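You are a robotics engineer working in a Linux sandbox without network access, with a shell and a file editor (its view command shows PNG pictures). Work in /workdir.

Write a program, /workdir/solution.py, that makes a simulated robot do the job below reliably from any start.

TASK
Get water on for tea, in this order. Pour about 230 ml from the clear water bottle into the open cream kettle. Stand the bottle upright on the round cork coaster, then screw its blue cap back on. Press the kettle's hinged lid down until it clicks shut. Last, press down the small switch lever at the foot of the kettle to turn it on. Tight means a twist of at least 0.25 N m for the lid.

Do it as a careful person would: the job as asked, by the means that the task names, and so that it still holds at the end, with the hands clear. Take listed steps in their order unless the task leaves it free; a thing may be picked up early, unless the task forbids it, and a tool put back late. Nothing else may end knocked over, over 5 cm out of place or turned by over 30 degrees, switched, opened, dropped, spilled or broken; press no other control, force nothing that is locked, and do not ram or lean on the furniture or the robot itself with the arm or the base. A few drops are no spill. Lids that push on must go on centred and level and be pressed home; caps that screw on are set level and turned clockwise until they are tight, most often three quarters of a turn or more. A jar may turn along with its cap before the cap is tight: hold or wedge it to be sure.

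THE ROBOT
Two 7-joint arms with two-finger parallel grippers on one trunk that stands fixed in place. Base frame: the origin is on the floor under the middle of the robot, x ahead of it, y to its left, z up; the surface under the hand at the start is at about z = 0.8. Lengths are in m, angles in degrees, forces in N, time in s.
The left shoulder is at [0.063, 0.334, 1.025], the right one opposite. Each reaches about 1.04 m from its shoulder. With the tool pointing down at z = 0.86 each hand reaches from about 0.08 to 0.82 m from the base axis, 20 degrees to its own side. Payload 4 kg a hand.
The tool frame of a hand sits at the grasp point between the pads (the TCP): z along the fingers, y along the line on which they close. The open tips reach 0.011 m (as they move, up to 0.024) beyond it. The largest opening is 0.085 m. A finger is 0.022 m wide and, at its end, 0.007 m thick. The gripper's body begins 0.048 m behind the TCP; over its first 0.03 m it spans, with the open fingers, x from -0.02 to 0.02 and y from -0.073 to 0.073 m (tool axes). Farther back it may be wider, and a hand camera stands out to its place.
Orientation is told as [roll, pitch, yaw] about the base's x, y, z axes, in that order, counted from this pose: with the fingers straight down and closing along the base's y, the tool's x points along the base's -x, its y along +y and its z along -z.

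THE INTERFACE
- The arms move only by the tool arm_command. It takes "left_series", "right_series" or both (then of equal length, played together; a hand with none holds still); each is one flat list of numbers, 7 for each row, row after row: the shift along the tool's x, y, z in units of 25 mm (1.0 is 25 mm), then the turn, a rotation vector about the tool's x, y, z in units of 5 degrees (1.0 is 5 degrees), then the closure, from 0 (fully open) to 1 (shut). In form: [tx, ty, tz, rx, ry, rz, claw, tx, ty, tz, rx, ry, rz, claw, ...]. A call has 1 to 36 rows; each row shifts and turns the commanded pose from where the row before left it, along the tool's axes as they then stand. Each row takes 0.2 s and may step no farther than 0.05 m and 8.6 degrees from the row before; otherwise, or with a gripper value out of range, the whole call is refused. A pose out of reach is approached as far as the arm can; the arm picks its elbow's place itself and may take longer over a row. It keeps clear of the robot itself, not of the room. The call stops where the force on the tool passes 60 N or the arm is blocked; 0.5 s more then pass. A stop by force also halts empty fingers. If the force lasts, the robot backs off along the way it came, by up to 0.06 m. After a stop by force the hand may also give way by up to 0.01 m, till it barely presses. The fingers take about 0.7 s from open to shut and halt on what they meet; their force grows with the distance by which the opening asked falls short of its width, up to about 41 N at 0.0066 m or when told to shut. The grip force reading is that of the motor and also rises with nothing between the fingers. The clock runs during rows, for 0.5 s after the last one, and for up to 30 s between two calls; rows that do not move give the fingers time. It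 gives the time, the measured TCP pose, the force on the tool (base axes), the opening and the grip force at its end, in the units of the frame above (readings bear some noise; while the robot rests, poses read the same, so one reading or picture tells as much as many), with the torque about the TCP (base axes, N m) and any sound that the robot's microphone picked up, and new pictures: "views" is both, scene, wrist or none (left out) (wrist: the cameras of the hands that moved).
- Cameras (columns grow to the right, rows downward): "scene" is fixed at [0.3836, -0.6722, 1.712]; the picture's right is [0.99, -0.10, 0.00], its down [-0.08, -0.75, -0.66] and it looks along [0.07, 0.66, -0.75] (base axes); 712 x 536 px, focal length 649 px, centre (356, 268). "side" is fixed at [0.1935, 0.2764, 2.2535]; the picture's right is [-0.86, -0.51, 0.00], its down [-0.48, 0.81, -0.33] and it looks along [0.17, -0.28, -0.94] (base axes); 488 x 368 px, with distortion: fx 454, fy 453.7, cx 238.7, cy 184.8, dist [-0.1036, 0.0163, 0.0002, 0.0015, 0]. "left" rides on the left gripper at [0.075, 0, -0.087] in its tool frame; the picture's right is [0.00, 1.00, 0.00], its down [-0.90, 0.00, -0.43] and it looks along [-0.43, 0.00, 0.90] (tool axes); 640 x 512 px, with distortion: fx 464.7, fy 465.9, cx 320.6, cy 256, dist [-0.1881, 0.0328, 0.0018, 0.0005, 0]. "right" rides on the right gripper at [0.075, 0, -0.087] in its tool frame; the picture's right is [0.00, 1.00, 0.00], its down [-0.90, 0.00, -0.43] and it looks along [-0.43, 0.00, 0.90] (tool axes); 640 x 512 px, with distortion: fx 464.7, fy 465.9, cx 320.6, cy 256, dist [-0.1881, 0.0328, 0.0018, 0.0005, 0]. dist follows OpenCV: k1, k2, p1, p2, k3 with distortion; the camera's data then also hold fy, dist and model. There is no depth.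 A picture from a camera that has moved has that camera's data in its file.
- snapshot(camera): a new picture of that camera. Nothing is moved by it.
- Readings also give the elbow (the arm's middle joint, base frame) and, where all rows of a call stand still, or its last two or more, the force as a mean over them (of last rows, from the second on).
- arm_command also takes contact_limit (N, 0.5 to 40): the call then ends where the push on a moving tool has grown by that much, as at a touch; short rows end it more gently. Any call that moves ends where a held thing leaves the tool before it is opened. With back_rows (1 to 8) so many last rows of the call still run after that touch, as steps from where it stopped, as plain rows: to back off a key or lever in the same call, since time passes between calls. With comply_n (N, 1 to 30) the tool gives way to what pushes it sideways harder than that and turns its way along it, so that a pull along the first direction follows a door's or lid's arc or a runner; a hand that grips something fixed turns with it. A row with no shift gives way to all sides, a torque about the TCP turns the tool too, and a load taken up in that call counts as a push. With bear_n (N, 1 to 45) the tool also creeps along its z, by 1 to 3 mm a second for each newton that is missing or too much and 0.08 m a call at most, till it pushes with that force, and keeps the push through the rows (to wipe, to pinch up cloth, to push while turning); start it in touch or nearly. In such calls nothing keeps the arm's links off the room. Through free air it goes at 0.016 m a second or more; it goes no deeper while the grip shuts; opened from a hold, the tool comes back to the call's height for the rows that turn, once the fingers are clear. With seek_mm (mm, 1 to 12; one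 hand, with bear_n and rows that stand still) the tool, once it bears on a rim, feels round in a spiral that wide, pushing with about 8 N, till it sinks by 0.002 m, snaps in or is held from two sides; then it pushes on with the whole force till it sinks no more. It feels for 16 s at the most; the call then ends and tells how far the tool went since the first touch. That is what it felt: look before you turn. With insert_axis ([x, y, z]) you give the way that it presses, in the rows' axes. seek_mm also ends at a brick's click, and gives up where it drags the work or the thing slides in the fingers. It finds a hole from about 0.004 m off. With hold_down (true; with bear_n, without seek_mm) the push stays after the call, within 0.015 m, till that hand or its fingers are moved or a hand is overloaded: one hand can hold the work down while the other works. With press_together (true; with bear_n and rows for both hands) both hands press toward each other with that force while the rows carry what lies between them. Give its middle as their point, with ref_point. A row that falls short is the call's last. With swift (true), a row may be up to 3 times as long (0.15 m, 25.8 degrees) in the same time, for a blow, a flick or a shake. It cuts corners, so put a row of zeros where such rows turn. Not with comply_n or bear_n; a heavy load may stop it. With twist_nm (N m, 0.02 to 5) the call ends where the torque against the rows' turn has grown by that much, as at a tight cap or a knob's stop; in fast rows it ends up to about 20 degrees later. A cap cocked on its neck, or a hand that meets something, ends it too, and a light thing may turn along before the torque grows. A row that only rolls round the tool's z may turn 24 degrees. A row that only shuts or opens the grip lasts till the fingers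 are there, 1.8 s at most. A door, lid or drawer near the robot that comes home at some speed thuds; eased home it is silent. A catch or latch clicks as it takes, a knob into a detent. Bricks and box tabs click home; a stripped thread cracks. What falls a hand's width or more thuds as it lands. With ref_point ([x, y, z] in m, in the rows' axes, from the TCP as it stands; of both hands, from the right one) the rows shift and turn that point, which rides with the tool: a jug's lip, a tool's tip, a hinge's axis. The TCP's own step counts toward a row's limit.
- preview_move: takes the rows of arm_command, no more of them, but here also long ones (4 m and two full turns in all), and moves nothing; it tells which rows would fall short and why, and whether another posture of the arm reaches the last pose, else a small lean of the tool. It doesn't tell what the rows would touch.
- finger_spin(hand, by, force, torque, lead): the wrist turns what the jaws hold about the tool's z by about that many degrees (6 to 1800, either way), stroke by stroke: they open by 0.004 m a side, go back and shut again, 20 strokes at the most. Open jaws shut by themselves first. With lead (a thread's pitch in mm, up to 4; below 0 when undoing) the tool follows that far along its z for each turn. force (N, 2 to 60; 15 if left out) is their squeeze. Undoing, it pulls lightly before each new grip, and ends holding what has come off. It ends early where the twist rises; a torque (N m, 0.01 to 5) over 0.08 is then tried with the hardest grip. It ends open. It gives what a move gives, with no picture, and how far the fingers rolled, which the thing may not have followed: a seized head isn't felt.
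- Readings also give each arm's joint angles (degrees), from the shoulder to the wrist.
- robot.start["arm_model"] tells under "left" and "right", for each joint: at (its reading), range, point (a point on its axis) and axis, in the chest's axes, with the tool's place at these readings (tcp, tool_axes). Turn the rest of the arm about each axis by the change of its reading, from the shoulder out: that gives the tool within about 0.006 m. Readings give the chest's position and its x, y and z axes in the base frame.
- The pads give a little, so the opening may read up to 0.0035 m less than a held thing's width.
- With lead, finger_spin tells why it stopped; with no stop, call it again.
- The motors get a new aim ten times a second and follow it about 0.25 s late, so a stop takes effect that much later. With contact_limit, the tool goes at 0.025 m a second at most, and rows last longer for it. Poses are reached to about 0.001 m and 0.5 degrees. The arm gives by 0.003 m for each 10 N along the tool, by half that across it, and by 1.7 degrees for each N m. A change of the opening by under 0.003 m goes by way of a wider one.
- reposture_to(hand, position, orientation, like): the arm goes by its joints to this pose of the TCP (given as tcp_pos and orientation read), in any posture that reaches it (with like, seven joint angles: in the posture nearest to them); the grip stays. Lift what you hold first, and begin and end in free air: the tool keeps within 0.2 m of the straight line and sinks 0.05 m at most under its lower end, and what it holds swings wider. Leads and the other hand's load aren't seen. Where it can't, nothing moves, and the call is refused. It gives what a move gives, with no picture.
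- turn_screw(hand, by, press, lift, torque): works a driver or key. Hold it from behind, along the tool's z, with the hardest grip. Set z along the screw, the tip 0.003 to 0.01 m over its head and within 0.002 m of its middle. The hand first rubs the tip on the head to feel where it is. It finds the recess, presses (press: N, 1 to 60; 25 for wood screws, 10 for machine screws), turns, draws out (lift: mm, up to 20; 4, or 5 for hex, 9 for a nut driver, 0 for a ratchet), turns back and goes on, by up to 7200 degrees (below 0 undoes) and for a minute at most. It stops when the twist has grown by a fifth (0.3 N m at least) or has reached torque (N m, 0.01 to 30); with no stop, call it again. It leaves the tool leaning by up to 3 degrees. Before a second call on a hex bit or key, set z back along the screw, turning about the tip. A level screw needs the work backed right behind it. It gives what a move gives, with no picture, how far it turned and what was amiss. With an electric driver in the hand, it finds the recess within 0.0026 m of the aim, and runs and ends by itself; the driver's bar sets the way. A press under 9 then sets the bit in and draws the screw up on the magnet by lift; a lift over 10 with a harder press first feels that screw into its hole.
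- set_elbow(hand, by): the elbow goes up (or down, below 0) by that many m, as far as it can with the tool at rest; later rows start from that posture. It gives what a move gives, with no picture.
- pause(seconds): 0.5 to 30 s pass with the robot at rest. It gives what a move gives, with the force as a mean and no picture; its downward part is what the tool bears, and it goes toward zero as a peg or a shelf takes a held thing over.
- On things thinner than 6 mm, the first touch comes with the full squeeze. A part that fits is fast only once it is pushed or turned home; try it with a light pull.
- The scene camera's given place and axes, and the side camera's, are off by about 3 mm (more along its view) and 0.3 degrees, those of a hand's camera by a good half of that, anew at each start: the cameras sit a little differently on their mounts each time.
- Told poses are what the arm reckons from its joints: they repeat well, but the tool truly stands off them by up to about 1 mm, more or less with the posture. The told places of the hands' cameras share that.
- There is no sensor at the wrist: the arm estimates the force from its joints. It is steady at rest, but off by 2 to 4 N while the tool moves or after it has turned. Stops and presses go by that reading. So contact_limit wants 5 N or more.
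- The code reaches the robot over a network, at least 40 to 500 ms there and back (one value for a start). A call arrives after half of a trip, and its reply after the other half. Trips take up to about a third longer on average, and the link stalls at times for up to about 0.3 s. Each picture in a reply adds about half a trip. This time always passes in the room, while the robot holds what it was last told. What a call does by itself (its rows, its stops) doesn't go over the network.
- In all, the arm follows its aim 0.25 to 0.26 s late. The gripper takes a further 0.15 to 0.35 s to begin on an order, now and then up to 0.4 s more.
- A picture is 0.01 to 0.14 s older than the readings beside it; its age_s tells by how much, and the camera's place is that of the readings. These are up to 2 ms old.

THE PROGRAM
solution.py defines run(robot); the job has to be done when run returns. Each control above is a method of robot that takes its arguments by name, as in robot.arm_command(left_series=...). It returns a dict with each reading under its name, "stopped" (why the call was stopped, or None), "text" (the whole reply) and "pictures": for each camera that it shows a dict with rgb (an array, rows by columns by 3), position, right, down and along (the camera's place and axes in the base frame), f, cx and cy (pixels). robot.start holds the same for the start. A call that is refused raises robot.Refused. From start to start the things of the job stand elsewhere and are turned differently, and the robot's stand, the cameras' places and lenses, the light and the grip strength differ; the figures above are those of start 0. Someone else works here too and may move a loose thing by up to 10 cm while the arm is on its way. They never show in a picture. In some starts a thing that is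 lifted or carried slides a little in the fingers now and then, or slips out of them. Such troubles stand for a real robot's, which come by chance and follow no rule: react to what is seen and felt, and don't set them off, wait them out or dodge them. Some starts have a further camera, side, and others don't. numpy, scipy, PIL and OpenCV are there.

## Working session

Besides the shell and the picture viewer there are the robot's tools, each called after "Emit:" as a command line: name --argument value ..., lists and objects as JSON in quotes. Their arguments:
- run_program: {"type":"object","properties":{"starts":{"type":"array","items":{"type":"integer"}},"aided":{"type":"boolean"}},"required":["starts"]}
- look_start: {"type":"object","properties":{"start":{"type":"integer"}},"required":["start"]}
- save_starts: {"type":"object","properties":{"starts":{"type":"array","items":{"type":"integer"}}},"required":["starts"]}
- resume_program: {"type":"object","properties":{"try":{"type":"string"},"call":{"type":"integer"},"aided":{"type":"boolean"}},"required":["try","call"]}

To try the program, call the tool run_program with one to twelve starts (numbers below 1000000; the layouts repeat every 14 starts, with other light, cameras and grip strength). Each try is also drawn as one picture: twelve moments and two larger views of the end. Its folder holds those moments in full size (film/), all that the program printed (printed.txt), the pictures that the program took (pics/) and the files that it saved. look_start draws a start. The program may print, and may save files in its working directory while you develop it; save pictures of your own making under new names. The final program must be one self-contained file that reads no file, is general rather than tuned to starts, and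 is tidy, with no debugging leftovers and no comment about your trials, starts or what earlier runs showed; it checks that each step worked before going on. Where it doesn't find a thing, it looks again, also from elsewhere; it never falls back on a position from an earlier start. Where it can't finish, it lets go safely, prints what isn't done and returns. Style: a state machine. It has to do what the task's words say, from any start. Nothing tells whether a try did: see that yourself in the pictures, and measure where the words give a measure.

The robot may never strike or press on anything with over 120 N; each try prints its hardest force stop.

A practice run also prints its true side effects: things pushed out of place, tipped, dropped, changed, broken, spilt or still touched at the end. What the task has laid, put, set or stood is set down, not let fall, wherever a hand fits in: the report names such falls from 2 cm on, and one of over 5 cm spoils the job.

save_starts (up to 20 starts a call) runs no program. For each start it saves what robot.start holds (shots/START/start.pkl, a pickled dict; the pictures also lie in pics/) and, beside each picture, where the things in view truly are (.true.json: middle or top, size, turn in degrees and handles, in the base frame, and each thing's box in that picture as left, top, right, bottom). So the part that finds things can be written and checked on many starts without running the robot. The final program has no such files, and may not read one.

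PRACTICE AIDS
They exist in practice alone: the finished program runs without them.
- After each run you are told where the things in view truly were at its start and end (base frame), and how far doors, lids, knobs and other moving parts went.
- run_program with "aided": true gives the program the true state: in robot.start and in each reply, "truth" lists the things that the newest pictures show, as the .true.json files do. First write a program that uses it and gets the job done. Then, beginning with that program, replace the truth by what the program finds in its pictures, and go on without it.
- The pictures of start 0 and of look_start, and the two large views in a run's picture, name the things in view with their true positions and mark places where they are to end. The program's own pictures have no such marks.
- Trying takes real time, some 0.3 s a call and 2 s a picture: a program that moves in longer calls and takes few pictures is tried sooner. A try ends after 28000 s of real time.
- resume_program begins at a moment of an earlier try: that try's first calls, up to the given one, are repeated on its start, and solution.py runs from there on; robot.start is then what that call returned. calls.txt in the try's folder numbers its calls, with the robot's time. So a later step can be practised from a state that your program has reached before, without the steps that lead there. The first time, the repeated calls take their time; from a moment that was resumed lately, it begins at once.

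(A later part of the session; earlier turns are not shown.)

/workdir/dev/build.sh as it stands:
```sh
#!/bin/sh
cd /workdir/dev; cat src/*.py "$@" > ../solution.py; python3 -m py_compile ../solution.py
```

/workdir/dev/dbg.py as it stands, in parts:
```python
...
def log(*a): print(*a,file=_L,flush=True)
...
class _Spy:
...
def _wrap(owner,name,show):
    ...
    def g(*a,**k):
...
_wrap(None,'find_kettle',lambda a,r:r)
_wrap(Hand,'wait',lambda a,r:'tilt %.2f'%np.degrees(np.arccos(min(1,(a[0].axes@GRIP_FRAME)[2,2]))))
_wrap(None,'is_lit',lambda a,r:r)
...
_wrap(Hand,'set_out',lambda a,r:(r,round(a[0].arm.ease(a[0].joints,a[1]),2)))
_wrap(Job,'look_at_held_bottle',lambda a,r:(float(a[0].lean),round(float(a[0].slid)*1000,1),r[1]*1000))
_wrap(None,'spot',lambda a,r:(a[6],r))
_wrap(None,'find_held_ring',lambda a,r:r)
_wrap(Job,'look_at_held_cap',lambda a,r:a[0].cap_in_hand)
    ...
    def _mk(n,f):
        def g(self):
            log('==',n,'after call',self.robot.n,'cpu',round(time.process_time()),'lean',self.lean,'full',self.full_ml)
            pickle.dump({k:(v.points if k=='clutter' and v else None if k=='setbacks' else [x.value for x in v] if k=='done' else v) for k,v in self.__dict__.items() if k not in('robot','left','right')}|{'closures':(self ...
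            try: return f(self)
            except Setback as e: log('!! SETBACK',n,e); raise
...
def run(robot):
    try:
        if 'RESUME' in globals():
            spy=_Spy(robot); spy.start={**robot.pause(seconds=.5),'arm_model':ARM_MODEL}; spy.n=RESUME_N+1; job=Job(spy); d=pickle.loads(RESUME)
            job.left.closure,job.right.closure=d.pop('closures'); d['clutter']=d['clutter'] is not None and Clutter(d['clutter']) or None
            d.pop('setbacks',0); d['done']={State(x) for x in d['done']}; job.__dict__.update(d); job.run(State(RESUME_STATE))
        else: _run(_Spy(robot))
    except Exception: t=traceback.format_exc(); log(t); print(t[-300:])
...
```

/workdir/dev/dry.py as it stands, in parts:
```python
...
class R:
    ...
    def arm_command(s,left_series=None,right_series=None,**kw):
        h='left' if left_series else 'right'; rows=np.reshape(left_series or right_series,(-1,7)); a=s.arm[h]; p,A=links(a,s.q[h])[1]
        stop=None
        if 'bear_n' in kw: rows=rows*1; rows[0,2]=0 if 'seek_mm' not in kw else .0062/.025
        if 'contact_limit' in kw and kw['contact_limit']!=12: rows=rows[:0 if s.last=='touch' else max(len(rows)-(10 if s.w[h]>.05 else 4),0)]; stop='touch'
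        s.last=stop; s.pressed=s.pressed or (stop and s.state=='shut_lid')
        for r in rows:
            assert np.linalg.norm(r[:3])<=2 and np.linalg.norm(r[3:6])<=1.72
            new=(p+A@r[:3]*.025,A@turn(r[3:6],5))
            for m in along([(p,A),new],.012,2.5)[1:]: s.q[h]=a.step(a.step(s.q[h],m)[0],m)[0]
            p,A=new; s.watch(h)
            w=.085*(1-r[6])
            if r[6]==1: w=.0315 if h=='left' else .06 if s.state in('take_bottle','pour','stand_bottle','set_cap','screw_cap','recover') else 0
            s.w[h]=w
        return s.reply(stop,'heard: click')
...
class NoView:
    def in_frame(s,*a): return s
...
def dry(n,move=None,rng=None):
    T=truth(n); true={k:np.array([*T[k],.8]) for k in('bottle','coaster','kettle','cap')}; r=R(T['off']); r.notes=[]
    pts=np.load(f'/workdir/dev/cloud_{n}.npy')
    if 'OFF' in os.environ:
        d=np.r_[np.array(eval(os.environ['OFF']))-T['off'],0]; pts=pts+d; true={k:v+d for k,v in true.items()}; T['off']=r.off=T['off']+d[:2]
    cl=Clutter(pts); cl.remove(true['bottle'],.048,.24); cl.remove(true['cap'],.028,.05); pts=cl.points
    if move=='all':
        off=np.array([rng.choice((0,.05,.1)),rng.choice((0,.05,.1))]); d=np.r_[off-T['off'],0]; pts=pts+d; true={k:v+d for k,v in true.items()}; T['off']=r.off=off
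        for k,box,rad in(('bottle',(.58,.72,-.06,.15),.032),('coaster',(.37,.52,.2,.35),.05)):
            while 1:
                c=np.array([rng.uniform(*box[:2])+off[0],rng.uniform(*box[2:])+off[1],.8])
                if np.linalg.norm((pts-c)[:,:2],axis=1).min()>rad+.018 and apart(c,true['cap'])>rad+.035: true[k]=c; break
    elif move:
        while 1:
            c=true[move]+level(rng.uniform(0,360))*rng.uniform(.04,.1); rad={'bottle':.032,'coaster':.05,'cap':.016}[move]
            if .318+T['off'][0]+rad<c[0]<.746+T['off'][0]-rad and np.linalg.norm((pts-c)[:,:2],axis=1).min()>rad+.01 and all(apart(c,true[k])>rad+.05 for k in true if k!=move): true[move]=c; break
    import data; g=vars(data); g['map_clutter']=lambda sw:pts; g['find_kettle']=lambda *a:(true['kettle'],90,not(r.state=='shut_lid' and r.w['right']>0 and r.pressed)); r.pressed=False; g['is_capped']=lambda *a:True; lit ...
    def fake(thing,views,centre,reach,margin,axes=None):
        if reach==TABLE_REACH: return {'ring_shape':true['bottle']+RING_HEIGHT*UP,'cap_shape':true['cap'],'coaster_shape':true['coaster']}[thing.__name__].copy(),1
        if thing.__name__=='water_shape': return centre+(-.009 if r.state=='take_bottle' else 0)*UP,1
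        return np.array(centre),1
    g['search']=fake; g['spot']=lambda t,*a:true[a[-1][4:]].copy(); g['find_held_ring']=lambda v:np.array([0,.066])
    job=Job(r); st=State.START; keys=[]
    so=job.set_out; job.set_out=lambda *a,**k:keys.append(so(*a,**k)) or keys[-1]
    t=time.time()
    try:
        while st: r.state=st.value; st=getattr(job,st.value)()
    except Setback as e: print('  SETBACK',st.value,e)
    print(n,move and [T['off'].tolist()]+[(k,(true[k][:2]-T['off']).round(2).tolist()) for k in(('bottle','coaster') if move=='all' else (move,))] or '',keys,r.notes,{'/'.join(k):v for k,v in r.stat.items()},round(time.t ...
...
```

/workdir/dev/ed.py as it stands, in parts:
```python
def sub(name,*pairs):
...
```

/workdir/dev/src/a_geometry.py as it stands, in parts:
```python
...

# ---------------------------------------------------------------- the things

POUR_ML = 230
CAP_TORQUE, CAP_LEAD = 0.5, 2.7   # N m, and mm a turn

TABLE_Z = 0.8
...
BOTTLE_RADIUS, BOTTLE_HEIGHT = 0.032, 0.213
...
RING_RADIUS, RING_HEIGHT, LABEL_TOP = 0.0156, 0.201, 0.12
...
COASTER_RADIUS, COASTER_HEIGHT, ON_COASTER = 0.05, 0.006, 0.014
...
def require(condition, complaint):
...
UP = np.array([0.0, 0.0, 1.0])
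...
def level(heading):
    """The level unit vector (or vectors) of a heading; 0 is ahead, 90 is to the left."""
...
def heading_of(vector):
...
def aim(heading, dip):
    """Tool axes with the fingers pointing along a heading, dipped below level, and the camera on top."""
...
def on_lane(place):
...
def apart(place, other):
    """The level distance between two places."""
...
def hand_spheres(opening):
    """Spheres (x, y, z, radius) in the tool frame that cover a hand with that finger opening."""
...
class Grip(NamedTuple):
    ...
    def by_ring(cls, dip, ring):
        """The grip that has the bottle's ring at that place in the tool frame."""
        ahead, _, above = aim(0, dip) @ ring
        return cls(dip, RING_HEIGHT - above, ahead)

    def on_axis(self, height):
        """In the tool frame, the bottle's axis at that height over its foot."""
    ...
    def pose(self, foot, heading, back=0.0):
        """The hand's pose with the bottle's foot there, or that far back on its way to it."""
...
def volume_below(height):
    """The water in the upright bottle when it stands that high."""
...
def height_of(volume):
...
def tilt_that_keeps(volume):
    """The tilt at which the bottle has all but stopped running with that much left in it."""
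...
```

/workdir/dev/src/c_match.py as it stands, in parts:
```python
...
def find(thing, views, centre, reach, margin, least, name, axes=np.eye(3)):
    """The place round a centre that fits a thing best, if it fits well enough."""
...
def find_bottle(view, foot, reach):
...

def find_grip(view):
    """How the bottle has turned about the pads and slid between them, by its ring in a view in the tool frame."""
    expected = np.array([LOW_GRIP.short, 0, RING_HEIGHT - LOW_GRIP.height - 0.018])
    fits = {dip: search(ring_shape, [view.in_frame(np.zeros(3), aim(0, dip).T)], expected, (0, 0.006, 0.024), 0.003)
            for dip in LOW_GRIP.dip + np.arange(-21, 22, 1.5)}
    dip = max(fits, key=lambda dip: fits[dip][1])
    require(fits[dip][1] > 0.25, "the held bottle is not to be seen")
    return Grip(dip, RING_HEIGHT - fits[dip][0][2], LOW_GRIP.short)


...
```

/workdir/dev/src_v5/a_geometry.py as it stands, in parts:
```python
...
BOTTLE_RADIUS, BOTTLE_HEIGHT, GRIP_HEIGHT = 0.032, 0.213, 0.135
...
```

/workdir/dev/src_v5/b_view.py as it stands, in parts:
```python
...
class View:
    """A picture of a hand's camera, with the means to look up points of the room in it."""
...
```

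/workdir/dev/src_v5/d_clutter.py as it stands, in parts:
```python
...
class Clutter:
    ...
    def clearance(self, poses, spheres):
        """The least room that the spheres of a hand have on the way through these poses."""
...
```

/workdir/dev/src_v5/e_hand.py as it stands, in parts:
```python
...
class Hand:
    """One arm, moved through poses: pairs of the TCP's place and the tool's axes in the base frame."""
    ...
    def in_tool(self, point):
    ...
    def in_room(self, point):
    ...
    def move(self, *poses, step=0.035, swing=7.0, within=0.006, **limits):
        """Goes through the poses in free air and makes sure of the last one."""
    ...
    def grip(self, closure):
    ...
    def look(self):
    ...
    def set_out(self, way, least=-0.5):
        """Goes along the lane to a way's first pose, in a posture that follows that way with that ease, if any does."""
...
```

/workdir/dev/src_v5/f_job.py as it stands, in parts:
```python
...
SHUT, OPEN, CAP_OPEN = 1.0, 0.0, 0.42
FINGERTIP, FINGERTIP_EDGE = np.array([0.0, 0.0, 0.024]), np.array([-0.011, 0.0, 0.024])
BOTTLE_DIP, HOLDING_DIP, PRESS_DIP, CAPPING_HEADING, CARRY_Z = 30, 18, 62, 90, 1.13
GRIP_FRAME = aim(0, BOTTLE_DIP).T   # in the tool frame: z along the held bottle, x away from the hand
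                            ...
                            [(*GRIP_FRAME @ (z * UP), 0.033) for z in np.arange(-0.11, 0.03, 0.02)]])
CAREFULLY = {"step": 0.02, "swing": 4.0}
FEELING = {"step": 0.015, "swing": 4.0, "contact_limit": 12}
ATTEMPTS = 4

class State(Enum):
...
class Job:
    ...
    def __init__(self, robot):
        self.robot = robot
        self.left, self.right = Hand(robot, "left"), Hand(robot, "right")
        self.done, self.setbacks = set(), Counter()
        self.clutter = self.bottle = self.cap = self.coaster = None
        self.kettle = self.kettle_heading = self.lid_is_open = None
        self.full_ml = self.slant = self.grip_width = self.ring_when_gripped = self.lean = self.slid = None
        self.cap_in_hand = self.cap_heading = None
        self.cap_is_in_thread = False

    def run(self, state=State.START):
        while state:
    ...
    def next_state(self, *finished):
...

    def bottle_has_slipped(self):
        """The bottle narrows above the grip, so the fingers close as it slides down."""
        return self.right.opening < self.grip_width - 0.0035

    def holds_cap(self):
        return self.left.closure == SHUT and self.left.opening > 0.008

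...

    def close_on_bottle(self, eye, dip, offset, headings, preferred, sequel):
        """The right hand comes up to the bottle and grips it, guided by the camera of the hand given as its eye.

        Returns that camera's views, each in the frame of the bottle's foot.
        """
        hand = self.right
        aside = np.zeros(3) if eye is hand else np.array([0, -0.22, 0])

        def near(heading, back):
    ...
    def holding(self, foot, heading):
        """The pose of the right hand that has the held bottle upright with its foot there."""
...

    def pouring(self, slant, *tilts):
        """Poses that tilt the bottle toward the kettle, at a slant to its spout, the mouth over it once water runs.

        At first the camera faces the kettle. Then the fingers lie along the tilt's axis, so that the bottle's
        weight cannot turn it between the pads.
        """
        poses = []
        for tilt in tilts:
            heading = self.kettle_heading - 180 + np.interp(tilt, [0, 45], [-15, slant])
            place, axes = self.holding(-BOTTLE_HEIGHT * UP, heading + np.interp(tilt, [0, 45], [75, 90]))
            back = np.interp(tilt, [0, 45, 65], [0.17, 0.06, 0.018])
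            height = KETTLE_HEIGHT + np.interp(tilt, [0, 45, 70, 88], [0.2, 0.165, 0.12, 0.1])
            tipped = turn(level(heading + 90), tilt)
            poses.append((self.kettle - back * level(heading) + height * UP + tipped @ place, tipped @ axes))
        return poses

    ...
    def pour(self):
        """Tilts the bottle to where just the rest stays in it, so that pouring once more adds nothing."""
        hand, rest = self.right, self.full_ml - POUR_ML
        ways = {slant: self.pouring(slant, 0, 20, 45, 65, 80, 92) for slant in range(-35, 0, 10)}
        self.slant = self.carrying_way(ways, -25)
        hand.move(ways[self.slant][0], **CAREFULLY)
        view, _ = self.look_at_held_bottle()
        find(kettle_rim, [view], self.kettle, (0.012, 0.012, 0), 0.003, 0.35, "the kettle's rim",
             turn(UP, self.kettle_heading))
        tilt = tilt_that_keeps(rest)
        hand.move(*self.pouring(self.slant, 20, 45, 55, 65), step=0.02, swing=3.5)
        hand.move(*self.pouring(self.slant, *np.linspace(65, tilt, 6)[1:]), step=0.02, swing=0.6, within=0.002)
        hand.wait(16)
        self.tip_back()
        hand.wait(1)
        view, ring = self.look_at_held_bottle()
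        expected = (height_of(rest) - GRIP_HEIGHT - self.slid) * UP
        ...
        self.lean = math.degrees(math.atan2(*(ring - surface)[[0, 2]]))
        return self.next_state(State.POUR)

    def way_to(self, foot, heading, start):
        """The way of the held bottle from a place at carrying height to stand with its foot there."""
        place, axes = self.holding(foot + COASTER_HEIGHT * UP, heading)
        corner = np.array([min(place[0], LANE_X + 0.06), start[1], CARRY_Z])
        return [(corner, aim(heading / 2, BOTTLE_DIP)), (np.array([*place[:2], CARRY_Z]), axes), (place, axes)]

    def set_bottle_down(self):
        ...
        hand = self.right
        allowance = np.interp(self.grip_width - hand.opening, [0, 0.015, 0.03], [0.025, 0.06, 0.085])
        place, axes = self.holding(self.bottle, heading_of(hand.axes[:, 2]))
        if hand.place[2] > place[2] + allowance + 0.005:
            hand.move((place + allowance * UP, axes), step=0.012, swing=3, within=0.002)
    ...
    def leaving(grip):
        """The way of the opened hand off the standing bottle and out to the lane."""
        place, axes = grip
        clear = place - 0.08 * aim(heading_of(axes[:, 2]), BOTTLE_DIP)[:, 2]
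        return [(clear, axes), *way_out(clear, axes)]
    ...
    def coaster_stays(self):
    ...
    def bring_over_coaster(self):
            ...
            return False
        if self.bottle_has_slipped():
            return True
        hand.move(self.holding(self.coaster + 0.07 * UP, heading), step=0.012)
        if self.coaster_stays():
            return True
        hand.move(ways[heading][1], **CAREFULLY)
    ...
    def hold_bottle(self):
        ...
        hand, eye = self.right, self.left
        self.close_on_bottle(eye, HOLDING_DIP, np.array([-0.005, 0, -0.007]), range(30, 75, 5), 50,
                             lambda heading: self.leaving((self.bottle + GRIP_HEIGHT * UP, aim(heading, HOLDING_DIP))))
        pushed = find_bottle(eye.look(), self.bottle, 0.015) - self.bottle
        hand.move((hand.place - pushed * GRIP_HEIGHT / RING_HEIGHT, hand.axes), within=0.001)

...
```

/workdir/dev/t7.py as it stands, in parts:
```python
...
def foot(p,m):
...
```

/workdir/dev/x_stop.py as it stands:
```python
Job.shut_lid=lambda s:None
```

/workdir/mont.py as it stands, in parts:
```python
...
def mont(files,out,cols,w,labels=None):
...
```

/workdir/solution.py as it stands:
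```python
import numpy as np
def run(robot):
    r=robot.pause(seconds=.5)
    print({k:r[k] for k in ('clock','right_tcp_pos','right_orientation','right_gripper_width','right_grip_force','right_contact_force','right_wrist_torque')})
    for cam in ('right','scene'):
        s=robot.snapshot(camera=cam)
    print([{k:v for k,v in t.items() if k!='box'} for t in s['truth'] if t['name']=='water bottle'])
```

```bash
cd /workdir/dev; sed -i -E 's/\bGrip\b/Grasp/g; s/LOW_GRIP\b/LOW_GRASP/g; s/STEADYING_GRIP\b/STEADYING_GRASP/g; s/find_grip/find_grasp/; s/"""The grip that has/"""The grasp that has/' src/a_geometry.py src/c_match.py; cat > /tmp/e.py <<'EOF'
import sys; sys.path.insert(0,'/workdir/dev')
from ed import sub
sub('a',('LOW_GRASP = ','\n\n\n# ------'),'''LOW_GRASP = Grasp(35, 0.115, 0.004)         # well below the bottle's shoulder, so that it still holds after a slide
STEADYING_GRASP = Grasp(18, 0.128, 0.005)   # leaves the neck free for the other hand''')
sub('f',
('BOTTLE_DIP, HOLDING_DIP','CAREFULLY ='),'''PRESS_DIP, CAPPING_HEADING, CARRY_Z = 62, 90, 1.13
BOTTLE_IN_HAND = np.vstack([hand_spheres(0.06), [(*LOW_GRASP.on_axis(z), 0.033) for z in np.arange(0.015, 0.17, 0.02)]])
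''',
"self.full_ml = self.slant = self.grip_width = self.ring_when_gripped = self.lean = self.slid = None",
"self.full_ml = self.slant = self.grasp = self.grip_height = self.grip_width = None",
('    def bottle_has_slipped','    def holds_cap'),'',
('    def close_on_bottle','    def pouring('),'''    def close_on_bottle(self, eye, grasps, headings, preferred, sequel):
        """The right hand comes up to the bottle and grips it, guided by the camera of the hand given as its eye.

        Takes the lowest of the grasps for which there is room. Returns the views, in the frame of the bottle's foot.
        """
        hand = self.right
        aside = np.zeros(3) if eye is hand else np.array([0, -0.22, 0])

        def way(grasp, heading):
            start, axes = grasp.pose(self.bottle, heading, 0.15)
            return [(on_lane(start) + aside, axes), (start + 0.1 * UP, axes), (start, axes),
                    grasp.pose(self.bottle, heading)]

        def merit(grasp):
            room = max(self.clutter.clearance(way(grasp, heading), hand_spheres(0.085)) for heading in headings)
            return min(room, 0) - 0.3 * grasp.height

        hand.grip(OPEN)
        self.grasp = max(grasps, key=merit)
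        ways = {heading: way(self.grasp, heading) for heading in headings}
        heading = self.set_out(hand, ways, 0.085, preferred, sequel)
        hand.move(*ways[heading][1:3])
        views = []
        for back in (0.07, 0.02, 0):
            view = eye.look()
            seen = find_bottle(view, self.bottle, 0.03)
            require(apart(seen, self.bottle) < 0.02, "the bottle is no longer where it was")
            self.bottle = seen
            views.append(view.in_frame(seen, np.eye(3)))
            hand.move(self.grasp.pose(seen, heading, back), within=0.002, **FEELING)
        self.grip_width = hand.grip(SHUT)
        require(0.052 < self.grip_width < 0.068, "the fingers did not close on the bottle")
        return views

    def look_at_held_bottle(self, may_have_slid=np.inf):
        """Notes how the bottle now lies in the fingers, and gives the view."""
        hand = self.right
        require(hand.opening > self.grip_width - 0.004, "the bottle has slipped")
        view = hand.look()
        self.grasp = find_grasp(view.in_frame(*hand.pose))
        require(self.grasp.height < self.grip_height + may_have_slid, "the bottle has slid down in the fingers")
        return view

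    def gauge_water(self):
        """Tells how much the held bottle has left in it. The water's surface also shows its axis more exactly."""
        hand, view = self.right, self.look_at_held_bottle()
        water = self.full_ml - POUR_ML * self.has_poured
        ring, expected = (self.grasp.on_axis(height) for height in (RING_HEIGHT, height_of(water)))
        surface = find(water_shape, [view], hand.in_room(expected), (0.018, 0.018, 0.025), 0.001, 0.48, "the water")
        axis = ring - hand.in_tool(surface)
        self.grasp = Grasp.by_ring(math.degrees(math.atan2(-axis[2], axis[0])), ring)
        return volume_below(RING_HEIGHT - np.linalg.norm(axis))

    def take_bottle(self):
        hand = self.right

        def lifting(heading):
            return [self.grasp.pose(self.bottle + height * UP - back * level(heading), heading)
                    for height, back in ((0.02, 0.003), (0.15, 0.015), (CARRY_Z - TABLE_Z - self.grasp.height, 0.12))]

        def sequel(heading):
            way = lifting(heading) + ([] if State.POUR in self.done else self.pouring(-25, 0, 45, 90, 45, 0))
            way += self.way_to(self.coaster, 50, way[-1][0])
            return way + self.leaving(way[-1])

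        grasps = [LOW_GRASP._replace(height=LOW_GRASP.height + rise) for rise in (0, 0.01, 0.02)]
        views = self.close_on_bottle(hand, grasps, range(-30, 65, 5), 15, sequel)
        if self.full_ml is None:
            surface = find(water_shape, views[:2], (LABEL_TOP + 0.03) * UP, (0, 0, 0.03), 0.001, 0.3, "the water")
            self.full_ml = volume_below(surface[2])
        way = lifting(heading_of(hand.axes[:, 2]))
        self.grip_height = find_grasp(hand.look().in_frame(*hand.pose)).height
        hand.move(way[0], step=0.005)
        self.look_at_held_bottle(SAFE_SLIDE)
        hand.move(*way[1:], **CAREFULLY)
        self.look_at_held_bottle(SAFE_SLIDE)
        return self.next_state()

''',
"self.holding(-BOTTLE_HEIGHT * UP, heading","self.grasp.pose(-BOTTLE_HEIGHT * UP, heading",
"[0.2, 0.165, 0.12, 0.1]","[0.215, 0.165, 0.12, 0.1]",
"        view, _ = self.look_at_held_bottle()\n","        view = self.look_at_held_bottle(SAFE_SLIDE)\n",
"        tilt = tilt_that_keeps(rest)\n","        tilt, self.has_poured = tilt_that_keeps(rest), True\n",
("        view, ring = self.look_at_held_bottle()","        return self.next_state(State.POUR)"),
'''        require(self.gauge_water() < rest + 25 or self.setbacks[State.POUR] > 1, "too little has been poured")
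''',
"place, axes = self.holding(foot + COASTER_HEIGHT * UP, heading)","place, axes = self.grasp.pose(foot + COASTER_HEIGHT * UP, heading)",
"aim(heading / 2, BOTTLE_DIP)), (np.array([*place[:2], CARRY_Z]), axes), (place, axes)]","aim(heading / 2, self.grasp.dip)), (np.array([*place[:2], CARRY_Z]), axes), (place, axes)]",
("        allowance = np.interp","        if hand.place[2] > place[2]"),
'''        with contextlib.suppress(Setback):
            self.gauge_water()
        allowance = np.interp(self.grip_width - hand.opening, [0, 0.03], [0.04, 0.1])
        place, axes = self.grasp.pose(self.bottle, heading_of(hand.axes[:, 2]))
''',
"aim(heading_of(axes[:, 2]), BOTTLE_DIP)[:, 2]","aim(heading_of(axes[:, 2]), LOW_GRASP.dip)[:, 2]",
('        if self.bottle_has_slipped():\n            return True\n','        if self.coaster_stays():\n            return True'),
'''        hand.move(self.grasp.pose(self.coaster + 0.09 * UP, heading), step=0.012)
''',
('        self.close_on_bottle(eye, HOLDING_DIP','        pushed ='),
'''        self.close_on_bottle(eye, [STEADYING_GRASP], range(30, 75, 5), 50,
                             lambda heading: self.leaving(self.grasp.pose(self.bottle, heading)))
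''',
"pushed * GRIP_HEIGHT / RING_HEIGHT","pushed * self.grasp.height / RING_HEIGHT",
"        self.cap_is_in_thread = False\n\n    def run","        self.has_poured = self.cap_is_in_thread = False\n\n    def run",
"ATTEMPTS = 4","SAFE_SLIDE = 0.012   # after a longer one the bottle is set down and gripped anew\nATTEMPTS = 4",
)
sub('dry.py',"g['find_held_ring']=lambda v:np.array([0,.066])","g['find_grasp']=lambda v:job.grasp",
"(10 if s.w[h]>.05 else 4)","(15 if s.w[h]>.05 else 4)")
sub('dbg.py',"np.degrees(np.arccos(min(1,(a[0].axes@GRIP_FRAME)[2,2])))","np.degrees(np.arcsin(min(1,abs(a[0].axes[2,1]))))",
"_wrap(Job,'look_at_held_bottle',lambda a,r:(float(a[0].lean),round(float(a[0].slid)*1000,1),r[1]*1000))","_g=lambda g:'dip %.1f h %.1f short %.1f'%(g.dip,g.height*1000,g.short*1000)\n_wrap(Job,'gauge_water',lambda a,r:('%.0f ml, gone %.0f'%(r,a[0].full_ml-r),_g(a[0].grasp)))\n_wrap(Job,'close_on_bottle',lambda a,r:_g(a[0].grasp))",
"_wrap(None,'find_held_ring',lambda a,r:r)","_wrap(None,'find_grasp',lambda a,r:_g(r))",
"'lean',self.lean,","",
"v.points if k=='clutter' and v","tuple(v) if k=='grasp' and v else v.points if k=='clutter' and v",
"d.pop('setbacks',0);","d.pop('setbacks',0); d['grasp']=d.get('grasp') and Grasp(*d['grasp']);")
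EOF
python3 /tmp/e.py; grep -n "GRIP_HEIGHT\|BOTTLE_DIP\|holding(\|GRIP_FRAME\|has_slipped" src/*.py | grep -v CAP_GRIP; ./dry.sh -
```

```text
0  [-30 -190 50 -40] [take_br take_cl set_car] {} 6
1  [15 -110 50 -40] [take_br] {} 6
2  [15 -120 50 -40] [take_br] {} 5
3  [25 -190 40 -40] [take_br take_cl] {} 6
4  [25 -120 50 -40] [take_br] {} 5
5  [15 -110 50 -40] [take_br set_car] {} 7
6  [15 -110 50 -40] [take_br] {} 5
7  [-25 -120 50 -40] [take_br] {} 5
8  [15 -120 50 -40] [take_br stand_l] {} 6
9  [-5 -190 50 -40] [take_br take_cl set_car] {} 6
10  [15 -110 50 -40] [take_br set_car] {} 6
11  [10 -110 50 -40] [take_br] {} 5
12  [15 -120 50 -40] [take_br set_car] {} 5
13  [-5 -110 50 -40] [take_br set_car] {} 6
```

```bash
cd /workdir; cat > dev/x_truth.py <<'EOF'

# ---- log the true grasp at each picture
def _look2(self):
    r=self.robot.snapshot(camera=self.side)
    for t in r.get('truth') or []:
        if t['name']=='water bottle' and self.side=='right' and .05<self.opening<.07:
            d=np.array(t['centre'])-self.place; hd=heading_of(self.axes[:,2])
            log('      TRUE ahead %.0f left %.0f up %.0f tilt %s handdip %.1f'%(d@level(hd)*1000,d@level(hd+90)*1000,d[2]*1000,t['tilt'],-np.degrees(np.arcsin(self.axes[2,2]))))
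    return View(r["pictures"][self.side], self.opening)
Hand.look=_look2
EOF
dev/build.sh dbg.py x_truth.py x_stop.py
```

```text
(no output)
```

Emit:
run_program --starts '[56,53,60,63,52,59]' --aided true

```text
start 56: the program ran to its end; ended at 328 s after 116 calls; force stops 0; side effects: none; picture: runs/031_start56/film.png
truly, at the start (base frame, m): water bottle middle [0.716, -0.034, 0.906], turned 76.0 degrees; kettle middle [0.55, -0.283, 0.914], turned -90.0 degrees; coaster top [0.428, 0.259, 0.806], turned 89.0 degrees; kettle lid middle [0.551, -0.305, 1.072], turned to 82.0 degrees (shut 0.0, open 82.0); kettle switch middle [0.453, -0.307, 0.838], turned to 0.0 degrees (shut 0.0, open 14.0); spray bottle trigger middle [0.62, 0.267, 1.025], turned to -0.0 degrees (shut 0.0, open 20.0); lid middle [0.58, -0.04, 0.907], turned -90.0 degrees; tumbler middle [0.43, 0.1, 0.846], turned -90.0 degrees; mug middle [0.44, -0.04, 0.847], turned -120.0 degrees; teaspoon middle [0.385, -0.15, 0.807], turned -85.0 degrees; tea tin middle [0.58, -0.04, 0.856], turned -90.0 degrees; spray bottle middle [0.62, 0.23, 0.935], turned -90.0 degrees
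truly, at the end (base frame, m): water bottle middle [0.431, 0.254, 0.912], turned 155.0 degrees; kettle middle [0.55, -0.283, 0.914], turned -90.0 degrees; coaster top [0.427, 0.26, 0.806], turned 88.0 degrees; kettle lid middle [0.551, -0.305, 1.072], turned to 81.8 degrees (shut 0.0, open 82.0); kettle switch middle [0.453, -0.307, 0.838], turned to 0.0 degrees (shut 0.0, open 14.0); lid middle [0.431, 0.254, 1.016], turned -89.0 degrees; spray bottle trigger middle [0.62, 0.267, 1.025], turned to -0.0 degrees (shut 0.0, open 20.0); dish cloth middle [0.521, 0.539, 0.801], its own corners [[0.36, 0.692, 0.801], [0.368, 0.389, 0.802], [0.672, 0.392, 0.801], [0.664, 0.694, 0.803]], 100% lying open; first commentary volume middle [0.633, 0.473, 1.602], turned -90.0 degrees; kettle base middle [0.55, -0.252, 0.811], turned -90.0 degrees; hymnal middle [0.613, 0.338, 1.57], turned -90.0 degrees; daily readings book middle [0.618, 0.364, 1.582], turned -90.0 degrees; second commentary volume middle [0.633, 0.437, 1.602], turned -90.0 degrees
truly, parts that move: kettle lid turns from 0 (shut) to 82 (open) degrees: 82 at the start, 81.8 to 82 on the way, 81.8 at the end; kettle switch turns from 0 (shut) to 14 (open) degrees: 0 at the start, 0 to 0 on the way, 0 at the end; spray bottle trigger turns from 0 (shut) to 20 (open) degrees: -0 at the start, -0 to -0 on the way, -0 at the end; top sideboard drawer slides from 0 (shut) to 308 (open) mm: 0 at the start, 0 to 0 on the way, 0 at the end

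start 53: the program ran to its end; ended at 325 s after 115 calls; force stops 0; side effects: none; picture: runs/031_start53/film.png
truly, at the start (base frame, m): water bottle middle [0.696, -0.037, 0.906], turned 100.0 degrees; kettle middle [0.55, -0.284, 0.914], turned -90.0 degrees; coaster top [0.444, 0.284, 0.806], turned 66.0 degrees; kettle lid middle [0.55, -0.305, 1.072], turned to 82.0 degrees (shut 0.0, open 82.0); kettle switch middle [0.453, -0.308, 0.838], turned to 0.0 degrees (shut 0.0, open 14.0); lid middle [0.58, -0.04, 0.907], turned -90.0 degrees; mug middle [0.44, -0.04, 0.847], turned -120.0 degrees; tumbler middle [0.43, 0.1, 0.846], turned -90.0 degrees; teaspoon middle [0.385, -0.15, 0.807], turned -85.0 degrees
truly, at the end (base frame, m): water bottle middle [0.447, 0.284, 0.912], turned 145.0 degrees; kettle middle [0.55, -0.284, 0.914], turned -90.0 degrees; coaster top [0.444, 0.284, 0.806], turned 66.0 degrees; kettle lid middle [0.55, -0.305, 1.072], turned to 81.8 degrees (shut 0.0, open 82.0); kettle switch middle [0.453, -0.308, 0.838], turned to 0.0 degrees (shut 0.0, open 14.0); lid middle [0.447, 0.284, 1.016], turned -80.0 degrees; spray bottle trigger middle [0.62, 0.267, 1.025], turned to -0.0 degrees (shut 0.0, open 20.0); dish cloth middle [0.521, 0.539, 0.801], its own corners [[0.36, 0.692, 0.801], [0.368, 0.389, 0.802], [0.672, 0.392, 0.801], [0.664, 0.694, 0.803]], 100% lying open; first commentary volume middle [0.633, 0.473, 1.602], turned -90.0 degrees; kettle base middle [0.55, -0.252, 0.811], turned -90.0 degrees; hymnal middle [0.613, 0.338, 1.57], turned -90.0 degrees
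truly, parts that move: kettle lid turns from 0 (shut) to 82 (open) degrees: 82 at the start, 81.8 to 82 on the way, 81.8 at the end; kettle switch turns from 0 (shut) to 14 (open) degrees: 0 at the start, 0 to 0 on the way, 0 at the end; spray bottle trigger turns from 0 (shut) to 20 (open) degrees: -0 at the start, -0 to -0 on the way, -0 at the end; top sideboard drawer slides from 0 (shut) to 308 (open) mm: 0 at the start, 0 to 0 on the way, 0 at the end

start 60: the program ran to its end; ended at 299 s after 114 calls; force stops 0; side effects: none; picture: runs/031_start60/film.png
truly, at the start (base frame, m): water bottle middle [0.702, 0.113, 0.906], turned -32.0 degrees; kettle middle [0.6, -0.234, 0.914], turned -90.0 degrees; coaster top [0.447, 0.356, 0.806], turned -84.0 degrees; kettle lid middle [0.6, -0.255, 1.072], turned to 82.0 degrees (shut 0.0, open 82.0); kettle switch middle [0.503, -0.258, 0.838], turned to 0.0 degrees (shut 0.0, open 14.0); teaspoon middle [0.435, -0.1, 0.807], turned -85.0 degrees; tumbler middle [0.48, 0.15, 0.846], turned -90.0 degrees; mug middle [0.49, 0.01, 0.847], turned -120.0 degrees; lid middle [0.63, 0.01, 0.907], turned -90.0 degrees
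truly, at the end (base frame, m): water bottle middle [0.456, 0.363, 0.912], turned 34.0 degrees; kettle middle [0.6, -0.234, 0.914], turned -90.0 degrees; coaster top [0.448, 0.357, 0.806], turned -84.0 degrees; kettle lid middle [0.6, -0.255, 1.072], turned to 81.8 degrees (shut 0.0, open 82.0); kettle switch middle [0.503, -0.258, 0.838], turned to 0.0 degrees (shut 0.0, open 14.0); lid middle [0.456, 0.363, 1.016], turned -151.0 degrees; dish cloth middle [0.571, 0.589, 0.801], its own corners [[0.41, 0.742, 0.801], [0.418, 0.439, 0.802], [0.722, 0.442, 0.801], [0.714, 0.744, 0.803]], 100% lying open
truly, parts that move: kettle lid turns from 0 (shut) to 82 (open) degrees: 82 at the start, 81.8 to 82 on the way, 81.8 at the end; kettle switch turns from 0 (shut) to 14 (open) degrees: 0 at the start, 0 to 0 on the way, 0 at the end; spray bottle trigger turns from 0 (shut) to 20 (open) degrees: -0 at the start, -0 to -0 on the way, -0 at the end; top sideboard drawer slides from 0 (shut) to 308 (open) mm: 0 at the start, 0 to 0 on the way, 0 at the end

start 63: the program ran to its end; ended at 319 s after 120 calls; force stops 0; side effects: none; picture: runs/031_start63/film.png
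truly, at the start (base frame, m): water bottle middle [0.697, -0.008, 0.906], turned -5.0 degrees; kettle middle [0.55, -0.284, 0.914], turned -90.0 degrees; coaster top [0.466, 0.32, 0.806], turned 70.0 degrees; kettle lid middle [0.55, -0.305, 1.072], turned to 82.0 degrees (shut 0.0, open 82.0); kettle switch middle [0.453, -0.308, 0.838], turned to 0.0 degrees (shut 0.0, open 14.0); spray bottle trigger middle [0.62, 0.267, 1.025], turned to -0.0 degrees (shut 0.0, open 20.0); tumbler middle [0.43, 0.1, 0.846], turned -90.0 degrees; lid middle [0.58, -0.04, 0.907], turned -90.0 degrees; mug middle [0.44, -0.04, 0.847], turned -120.0 degrees; teaspoon middle [0.385, -0.15, 0.807], turned -85.0 degrees; spray bottle middle [0.62, 0.23, 0.935], turned -90.0 degrees
truly, at the end (base frame, m): water bottle middle [0.46, 0.312, 0.912], turned 64.0 degrees; kettle middle [0.55, -0.284, 0.914], turned -90.0 degrees; coaster top [0.466, 0.32, 0.806], turned 70.0 degrees; kettle lid middle [0.55, -0.305, 1.072], turned to 81.8 degrees (shut 0.0, open 82.0); kettle switch middle [0.453, -0.308, 0.838], turned to 0.0 degrees (shut 0.0, open 14.0); lid middle [0.46, 0.312, 1.016], turned -101.0 degrees; spray bottle trigger middle [0.62, 0.267, 1.025], turned to -0.0 degrees (shut 0.0, open 20.0); dish cloth middle [0.521, 0.539, 0.801], its own corners [[0.36, 0.692, 0.801], [0.368, 0.389, 0.802], [0.672, 0.392, 0.801], [0.664, 0.694, 0.803]], 100% lying open; kettle base middle [0.55, -0.252, 0.811], turned -90.0 degrees; hymnal middle [0.613, 0.338, 1.57], turned -90.0 degrees; daily readings book middle [0.618, 0.363, 1.582], turned -90.0 degrees; second commentary volume middle [0.633, 0.436, 1.602], turned -90.0 degrees
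truly, parts that move: kettle lid turns from 0 (shut) to 82 (open) degrees: 82 at the start, 81.8 to 82 on the way, 81.8 at the end; kettle switch turns from 0 (shut) to 14 (open) degrees: 0 at the start, 0 to 0 on the way, 0 at the end; spray bottle trigger turns from 0 (shut) to 20 (open) degrees: -0 at the start, -0 to -0 on the way, -0 at the end; top sideboard drawer slides from 0 (shut) to 308 (open) mm: 0 at the start, 0 to 0 on the way, 0 at the end

start 52: the program ran to its end; ended at 645 s after 238 calls; force stops 0; side effects: none; picture: runs/031_start52/film.png
truly, at the start (base frame, m): water bottle middle [0.812, 0.177, 0.906], turned 130.0 degrees; kettle middle [0.65, -0.234, 0.914], turned -90.0 degrees; coaster top [0.598, 0.355, 0.806], turned -138.0 degrees; kettle lid middle [0.65, -0.255, 1.072], turned to 82.0 degrees (shut 0.0, open 82.0); kettle switch middle [0.553, -0.258, 0.838], turned to 0.0 degrees (shut 0.0, open 14.0); teaspoon middle [0.485, -0.1, 0.807], turned -85.0 degrees
truly, at the end (base frame, m): water bottle middle [0.604, 0.355, 0.912], turned -148.0 degrees; kettle middle [0.65, -0.234, 0.914], turned -90.0 degrees; coaster top [0.597, 0.355, 0.806], turned -137.0 degrees; kettle lid middle [0.65, -0.255, 1.072], turned to 81.8 degrees (shut 0.0, open 82.0); kettle switch middle [0.553, -0.258, 0.838], turned to 0.0 degrees (shut 0.0, open 14.0); lid middle [0.604, 0.355, 1.016], turned -79.0 degrees; spray bottle trigger middle [0.72, 0.317, 1.025], turned to -0.0 degrees (shut 0.0, open 20.0)
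truly, parts that move: kettle lid turns from 0 (shut) to 82 (open) degrees: 82 at the start, 81.8 to 82 on the way, 81.8 at the end; kettle switch turns from 0 (shut) to 14 (open) degrees: 0 at the start, 0 to 0 on the way, 0 at the end; spray bottle trigger turns from 0 (shut) to 20 (open) degrees: -0 at the start, -0 to -0 on the way, -0 at the end; top sideboard drawer slides from 0 (shut) to 308 (open) mm: 0 at the start, 0 to 0 on the way, 0 at the end
pour: too little has been poured
stand_bottle: the bottle is off the coaster

start 59: the program ran to its end; ended at 341 s after 114 calls; force stops 0; side effects: none; picture: runs/031_start59/film.png
truly, at the start (base frame, m): water bottle middle [0.701, 0.12, 0.906], turned 88.0 degrees; kettle middle [0.65, -0.284, 0.914], turned -90.0 degrees; coaster top [0.525, 0.263, 0.806], turned -25.0 degrees; kettle lid middle [0.65, -0.305, 1.072], turned to 82.0 degrees (shut 0.0, open 82.0); kettle switch middle [0.553, -0.308, 0.838], turned to 0.0 degrees (shut 0.0, open 14.0); tumbler middle [0.53, 0.1, 0.846], turned -90.0 degrees; mug middle [0.54, -0.04, 0.847], turned -120.0 degrees; teaspoon middle [0.485, -0.15, 0.807], turned -85.0 degrees; spray bottle trigger middle [0.72, 0.267, 1.025], turned to -0.0 degrees (shut 0.0, open 20.0)
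truly, at the end (base frame, m): water bottle middle [0.527, 0.261, 0.912], turned 120.0 degrees; kettle middle [0.65, -0.284, 0.914], turned -90.0 degrees; coaster top [0.525, 0.263, 0.806], turned -25.0 degrees; kettle lid middle [0.65, -0.305, 1.072], turned to 81.8 degrees (shut 0.0, open 82.0); kettle switch middle [0.553, -0.308, 0.838], turned to 0.0 degrees (shut 0.0, open 14.0); lid middle [0.527, 0.261, 1.016], turned -88.0 degrees
truly, parts that move: kettle lid turns from 0 (shut) to 82 (open) degrees: 82 at the start, 81.8 to 82 on the way, 81.8 at the end; kettle switch turns from 0 (shut) to 14 (open) degrees: 0 at the start, 0 to 0 on the way, 0 at the end; spray bottle trigger turns from 0 (shut) to 20 (open) degrees: -0 at the start, -0 to -0 on the way, -0 at the end; top sideboard drawer slides from 0 (shut) to 308 (open) mm: 0 at the start, 0 to 0 on the way, 0 at the end
```

```bash
cd /workdir; for s in 56 52 60 63; do echo "#### $s"; sed -n '/== take_bottle/,/== take_cap/p' runs/031_start$s/log.txt | grep -E "==|find_grasp|TRUE|gauge|water_shape|kettle_rim|close_on|ranked|SETBACK|wait tilt 8" | tr -d "'," | sed -E 's/^ +//; s/search //; s/\[ *[-0-9. ]*\] fit/fit/' | cut -c1-100 | head -${N:-27} | tr '\n' ';' | sed 's/;==/\n==/g'; echo; done
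```

```text
#### 56
== take_bottle after call 24 cpu 31 full None;ranked [(-25 2) (-30 1) (5 -4) (0 -2) (-5 -1)];close_on_bottle dip 35.0 h 115.0 short 4.0;water_shape fit 0.59 d [ 0.   0.  -8.7];TRUE ahead 6 left 0 up -9 tilt 0 handdip 34.8;find_grasp dip 32.0 h 119.7 short 4.0;TRUE ahead 6 left 0 up -9 tilt 1 handdip 35.2;find_grasp dip 32.0 h 119.8 short 4.0;TRUE ahead 6 left -0 up -9 tilt 0 handdip 34.8;find_grasp dip 30.5 h 121.7 short 4.0
== pour after call 39 cpu 34 full 404.70670991419166;ranked [(-25 40) (-35 32) (-15 45) (-5 51)];TRUE ahead 7 left 1 up -12 tilt 4 handdip 30.8;find_grasp dip 32.0 h 122.5 short 4.0;kettle_rim fit 0.71 d [-0.3 -3.7  0. ];wait tilt 88.72;TRUE ahead 7 left -0 up -14 tilt 3 handdip 31.9;find_grasp dip 32.0 h 124.7 short 4.0;water_shape fit 0.72 d [ 9.1 -5.8  0.4];gauge_water (175 ml gone 230 dip 36.5 h 125.2 short 9.9)
== stand_bottle after call 53 cpu 37 full 404.70670991419166;ranked [(50 73) (40 77) (60 71) (30 81) (70 73)];TRUE ahead 5 left -0 up -21 tilt 1 handdip 36.5;find_grasp dip 32.0 h 132.5 short 4.0;water_shape fit 0.60 d [5.9 5.4 1.9];gauge_water (181 ml gone 223 dip 35.2 h 132.8 short 7.9)
== take_cap after call 71 cpu 40 full 404.70670991419166;
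#### 52
== take_bottle after call 24 cpu 29 full None;ranked [(15 -5) (10 -5) (20 -5) (25 -5) (30 -6)];close_on_bottle dip 35.0 h 115.0 short 4.0;water_shape fit 0.61 d [ 0.   0.  -9.9];TRUE ahead 5 left 1 up -9 tilt 1 handdip 35.1;find_grasp dip 35.0 h 114.1 short 4.0;TRUE ahead 4 left 0 up -9 tilt 1 handdip 35.3;find_grasp dip 33.5 h 118.0 short 4.0;TRUE ahead 5 left -0 up -9 tilt 1 handdip 34.9;find_grasp dip 35.0 h 114.6 short 4.0
== pour after call 39 cpu 33 full 401.68804561669856;ranked [(-25 16) (-35 13) (-15 17) (-5 17)];TRUE ahead 4 left 0 up -9 tilt 1 handdip 35.0;find_grasp dip 33.5 h 118.0 short 4.0;kettle_rim fit 0.71 d [-2.2 -5.2  0. ];wait tilt 88.92;TRUE ahead 5 left -0 up -9 tilt 2 handdip 33.5;find_grasp dip 32.0 h 120.2 short 4.0;water_shape fit 0.87 d [ 3.1 -1.5 10.7];gauge_water (203 ml gone 199 dip 33.4 h 120.3 short 6.0);!! SETBACK pour too little has been poured
== recover after call 53 cpu 36 full 401.68804561669856;ranked [(10 3) (20 3) (0 3) (-10 0) (30 -2)];TRUE ahead 6 left 0 up -8 tilt 2 handdip 33.3;find_grasp dip 35.0 h 112.9 short 4.0;water_shape fit 0.85 d [-0.1 -0.   4.5];gauge_water (185 ml gone 217 dip 35.0 h 112.9 short 4.0);
#### 60
== take_bottle after call 24 cpu 30 full None;ranked [(-25 11) (-30 8) (-15 5) (-20 8) (15 2)];close_on_bottle dip 35.0 h 115.0 short 4.0;water_shape fit 0.61 d [  0.   0. -10.];TRUE ahead 9 left 0 up -10 tilt 0 handdip 34.7;find_grasp dip 35.0 h 116.2 short 4.0;TRUE ahead 8 left 0 up -10 tilt 1 handdip 35.1;find_grasp dip 35.0 h 116.1 short 4.0;TRUE ahead 9 left -1 up -10 tilt 1 handdip 34.8;find_grasp dip 35.0 h 115.7 short 4.0
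== pour after call 39 cpu 35 full 401.347263883302;ranked [(-25 16) (-35 15) (-15 15) (-5 19)];TRUE ahead 9 left 0 up -10 tilt 1 handdip 35.3;find_grasp dip 35.0 h 116.1 short 4.0;kettle_rim fit 0.71 d [-1.9 -4.1  0. ];wait tilt 88.43;TRUE ahead 9 left 0 up -10 tilt 0 handdip 34.7;find_grasp dip 35.0 h 116.3 short 4.0;water_shape fit 0.73 d [0.9 0.4 3. ];gauge_water (180 ml gone 221 dip 35.2 h 116.3 short 4.3)
== stand_bottle after call 53 cpu 38 full 401.347263883302;ranked [(50 310) (40 313) (60 307) (30 316) (70 74)];TRUE ahead 9 left -0 up -10 tilt 1 handdip 35.4;find_grasp dip 33.5 h 116.2 short 4.0;water_shape fit 0.64 d [ 2.2 -1.  19.5];gauge_water (228 ml gone 173 dip 33.5 h 116.2 short 4.0)
== take_cap after call 71 cpu 40 full 401.347263883302;
#### 63
== take_bottle after call 24 cpu 29 full None;ranked [(-15 5) (10 1) (5 3) (0 0) (-5 0)];close_on_bottle dip 35.0 h 115.0 short 4.0;water_shape fit 0.62 d [ 0.   0.  -9.4];TRUE ahead 6 left -0 up -9 tilt 0 handdip 35.1;find_grasp dip 33.5 h 117.5 short 4.0;TRUE ahead 5 left 0 up -9 tilt 0 handdip 35.0;find_grasp dip 33.5 h 118.7 short 4.0;TRUE ahead 7 left 0 up -9 tilt 0 handdip 34.9;find_grasp dip 33.5 h 116.4 short 4.0
== pour after call 39 cpu 33 full 403.0392609360401;ranked [(-25 20) (-35 20) (-15 22) (-5 25)];TRUE ahead 7 left -0 up -10 tilt 1 handdip 33.7;find_grasp dip 33.5 h 117.2 short 4.0;kettle_rim fit 0.71 d [ 1.5 -1.8  0. ];wait tilt 88.70;TRUE ahead 7 left -1 up -9 tilt 1 handdip 33.4;find_grasp dip 32.0 h 119.1 short 4.0;water_shape fit 0.81 d [ 7.  -3.8  0.1];gauge_water (173 ml gone 230 dip 35.3 h 119.4 short 8.6)
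== stand_bottle after call 53 cpu 35 full 403.0392609360401;ranked [(50 77) (40 72) (60 83) (30 68) (70 75)];TRUE ahead 7 left 0 up -10 tilt 1 handdip 35.5;find_grasp dip 47.0 h 132.7 short 4.0;water_shape fit 0.70 d [-10.5  -7.9  23.7];gauge_water (247 ml gone 156 dip 43.1 h 132.6 short -0.7)
== take_cap after call 71 cpu 38 full 403.0392609360401;
```

```bash
cd /workdir; python3 - <<'EOF'
import sys; sys.path.insert(0,'dev')
from data import *
F=[]
for s in (56,52):
    f=sorted(glob.glob(f'runs/031_start{s}/pics/*right.png'))[6:]
    F+=[f[i] for i in (0,3,6,7)]
mont(F,'v/m.png',4,400,[f[-26:] for f in F])
EOF
```

```text
(no output)
```

View /workdir/v/m.png

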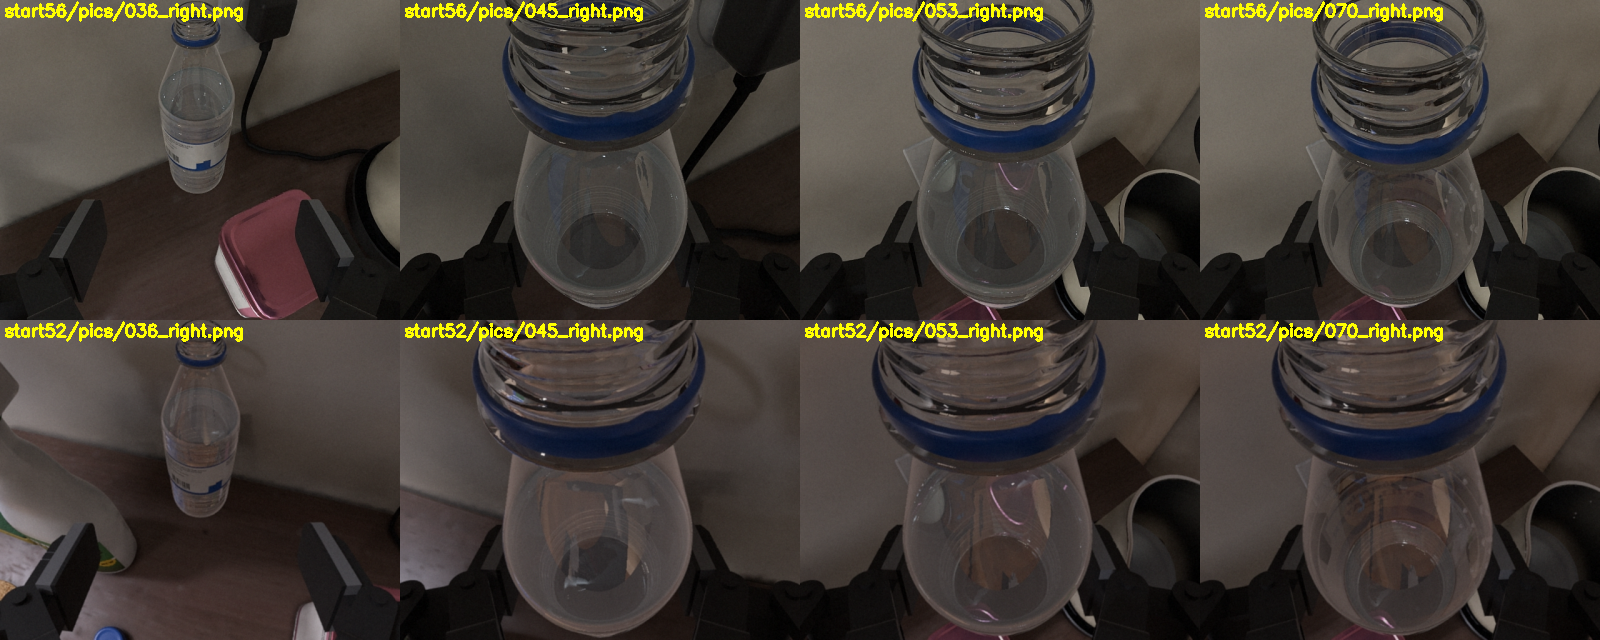

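```bash
cd /workdir; python3 - <<'EOF'
import sys; sys.path.insert(0,'dev')
from data import *
F=[]
for s,i in ((63,7),(63,8),(60,8),(56,8)):
    f=sorted(glob.glob(f'runs/031_start{s}/pics/*right.png'))[6:]
    im=cv2.imread(f[i]).astype(float); F.append(np.clip(im*1.7,0,255).astype('u1')[:,90:550])
mont(F,'v/m.png',4,460)
EOF
```

```text
(no output)
```

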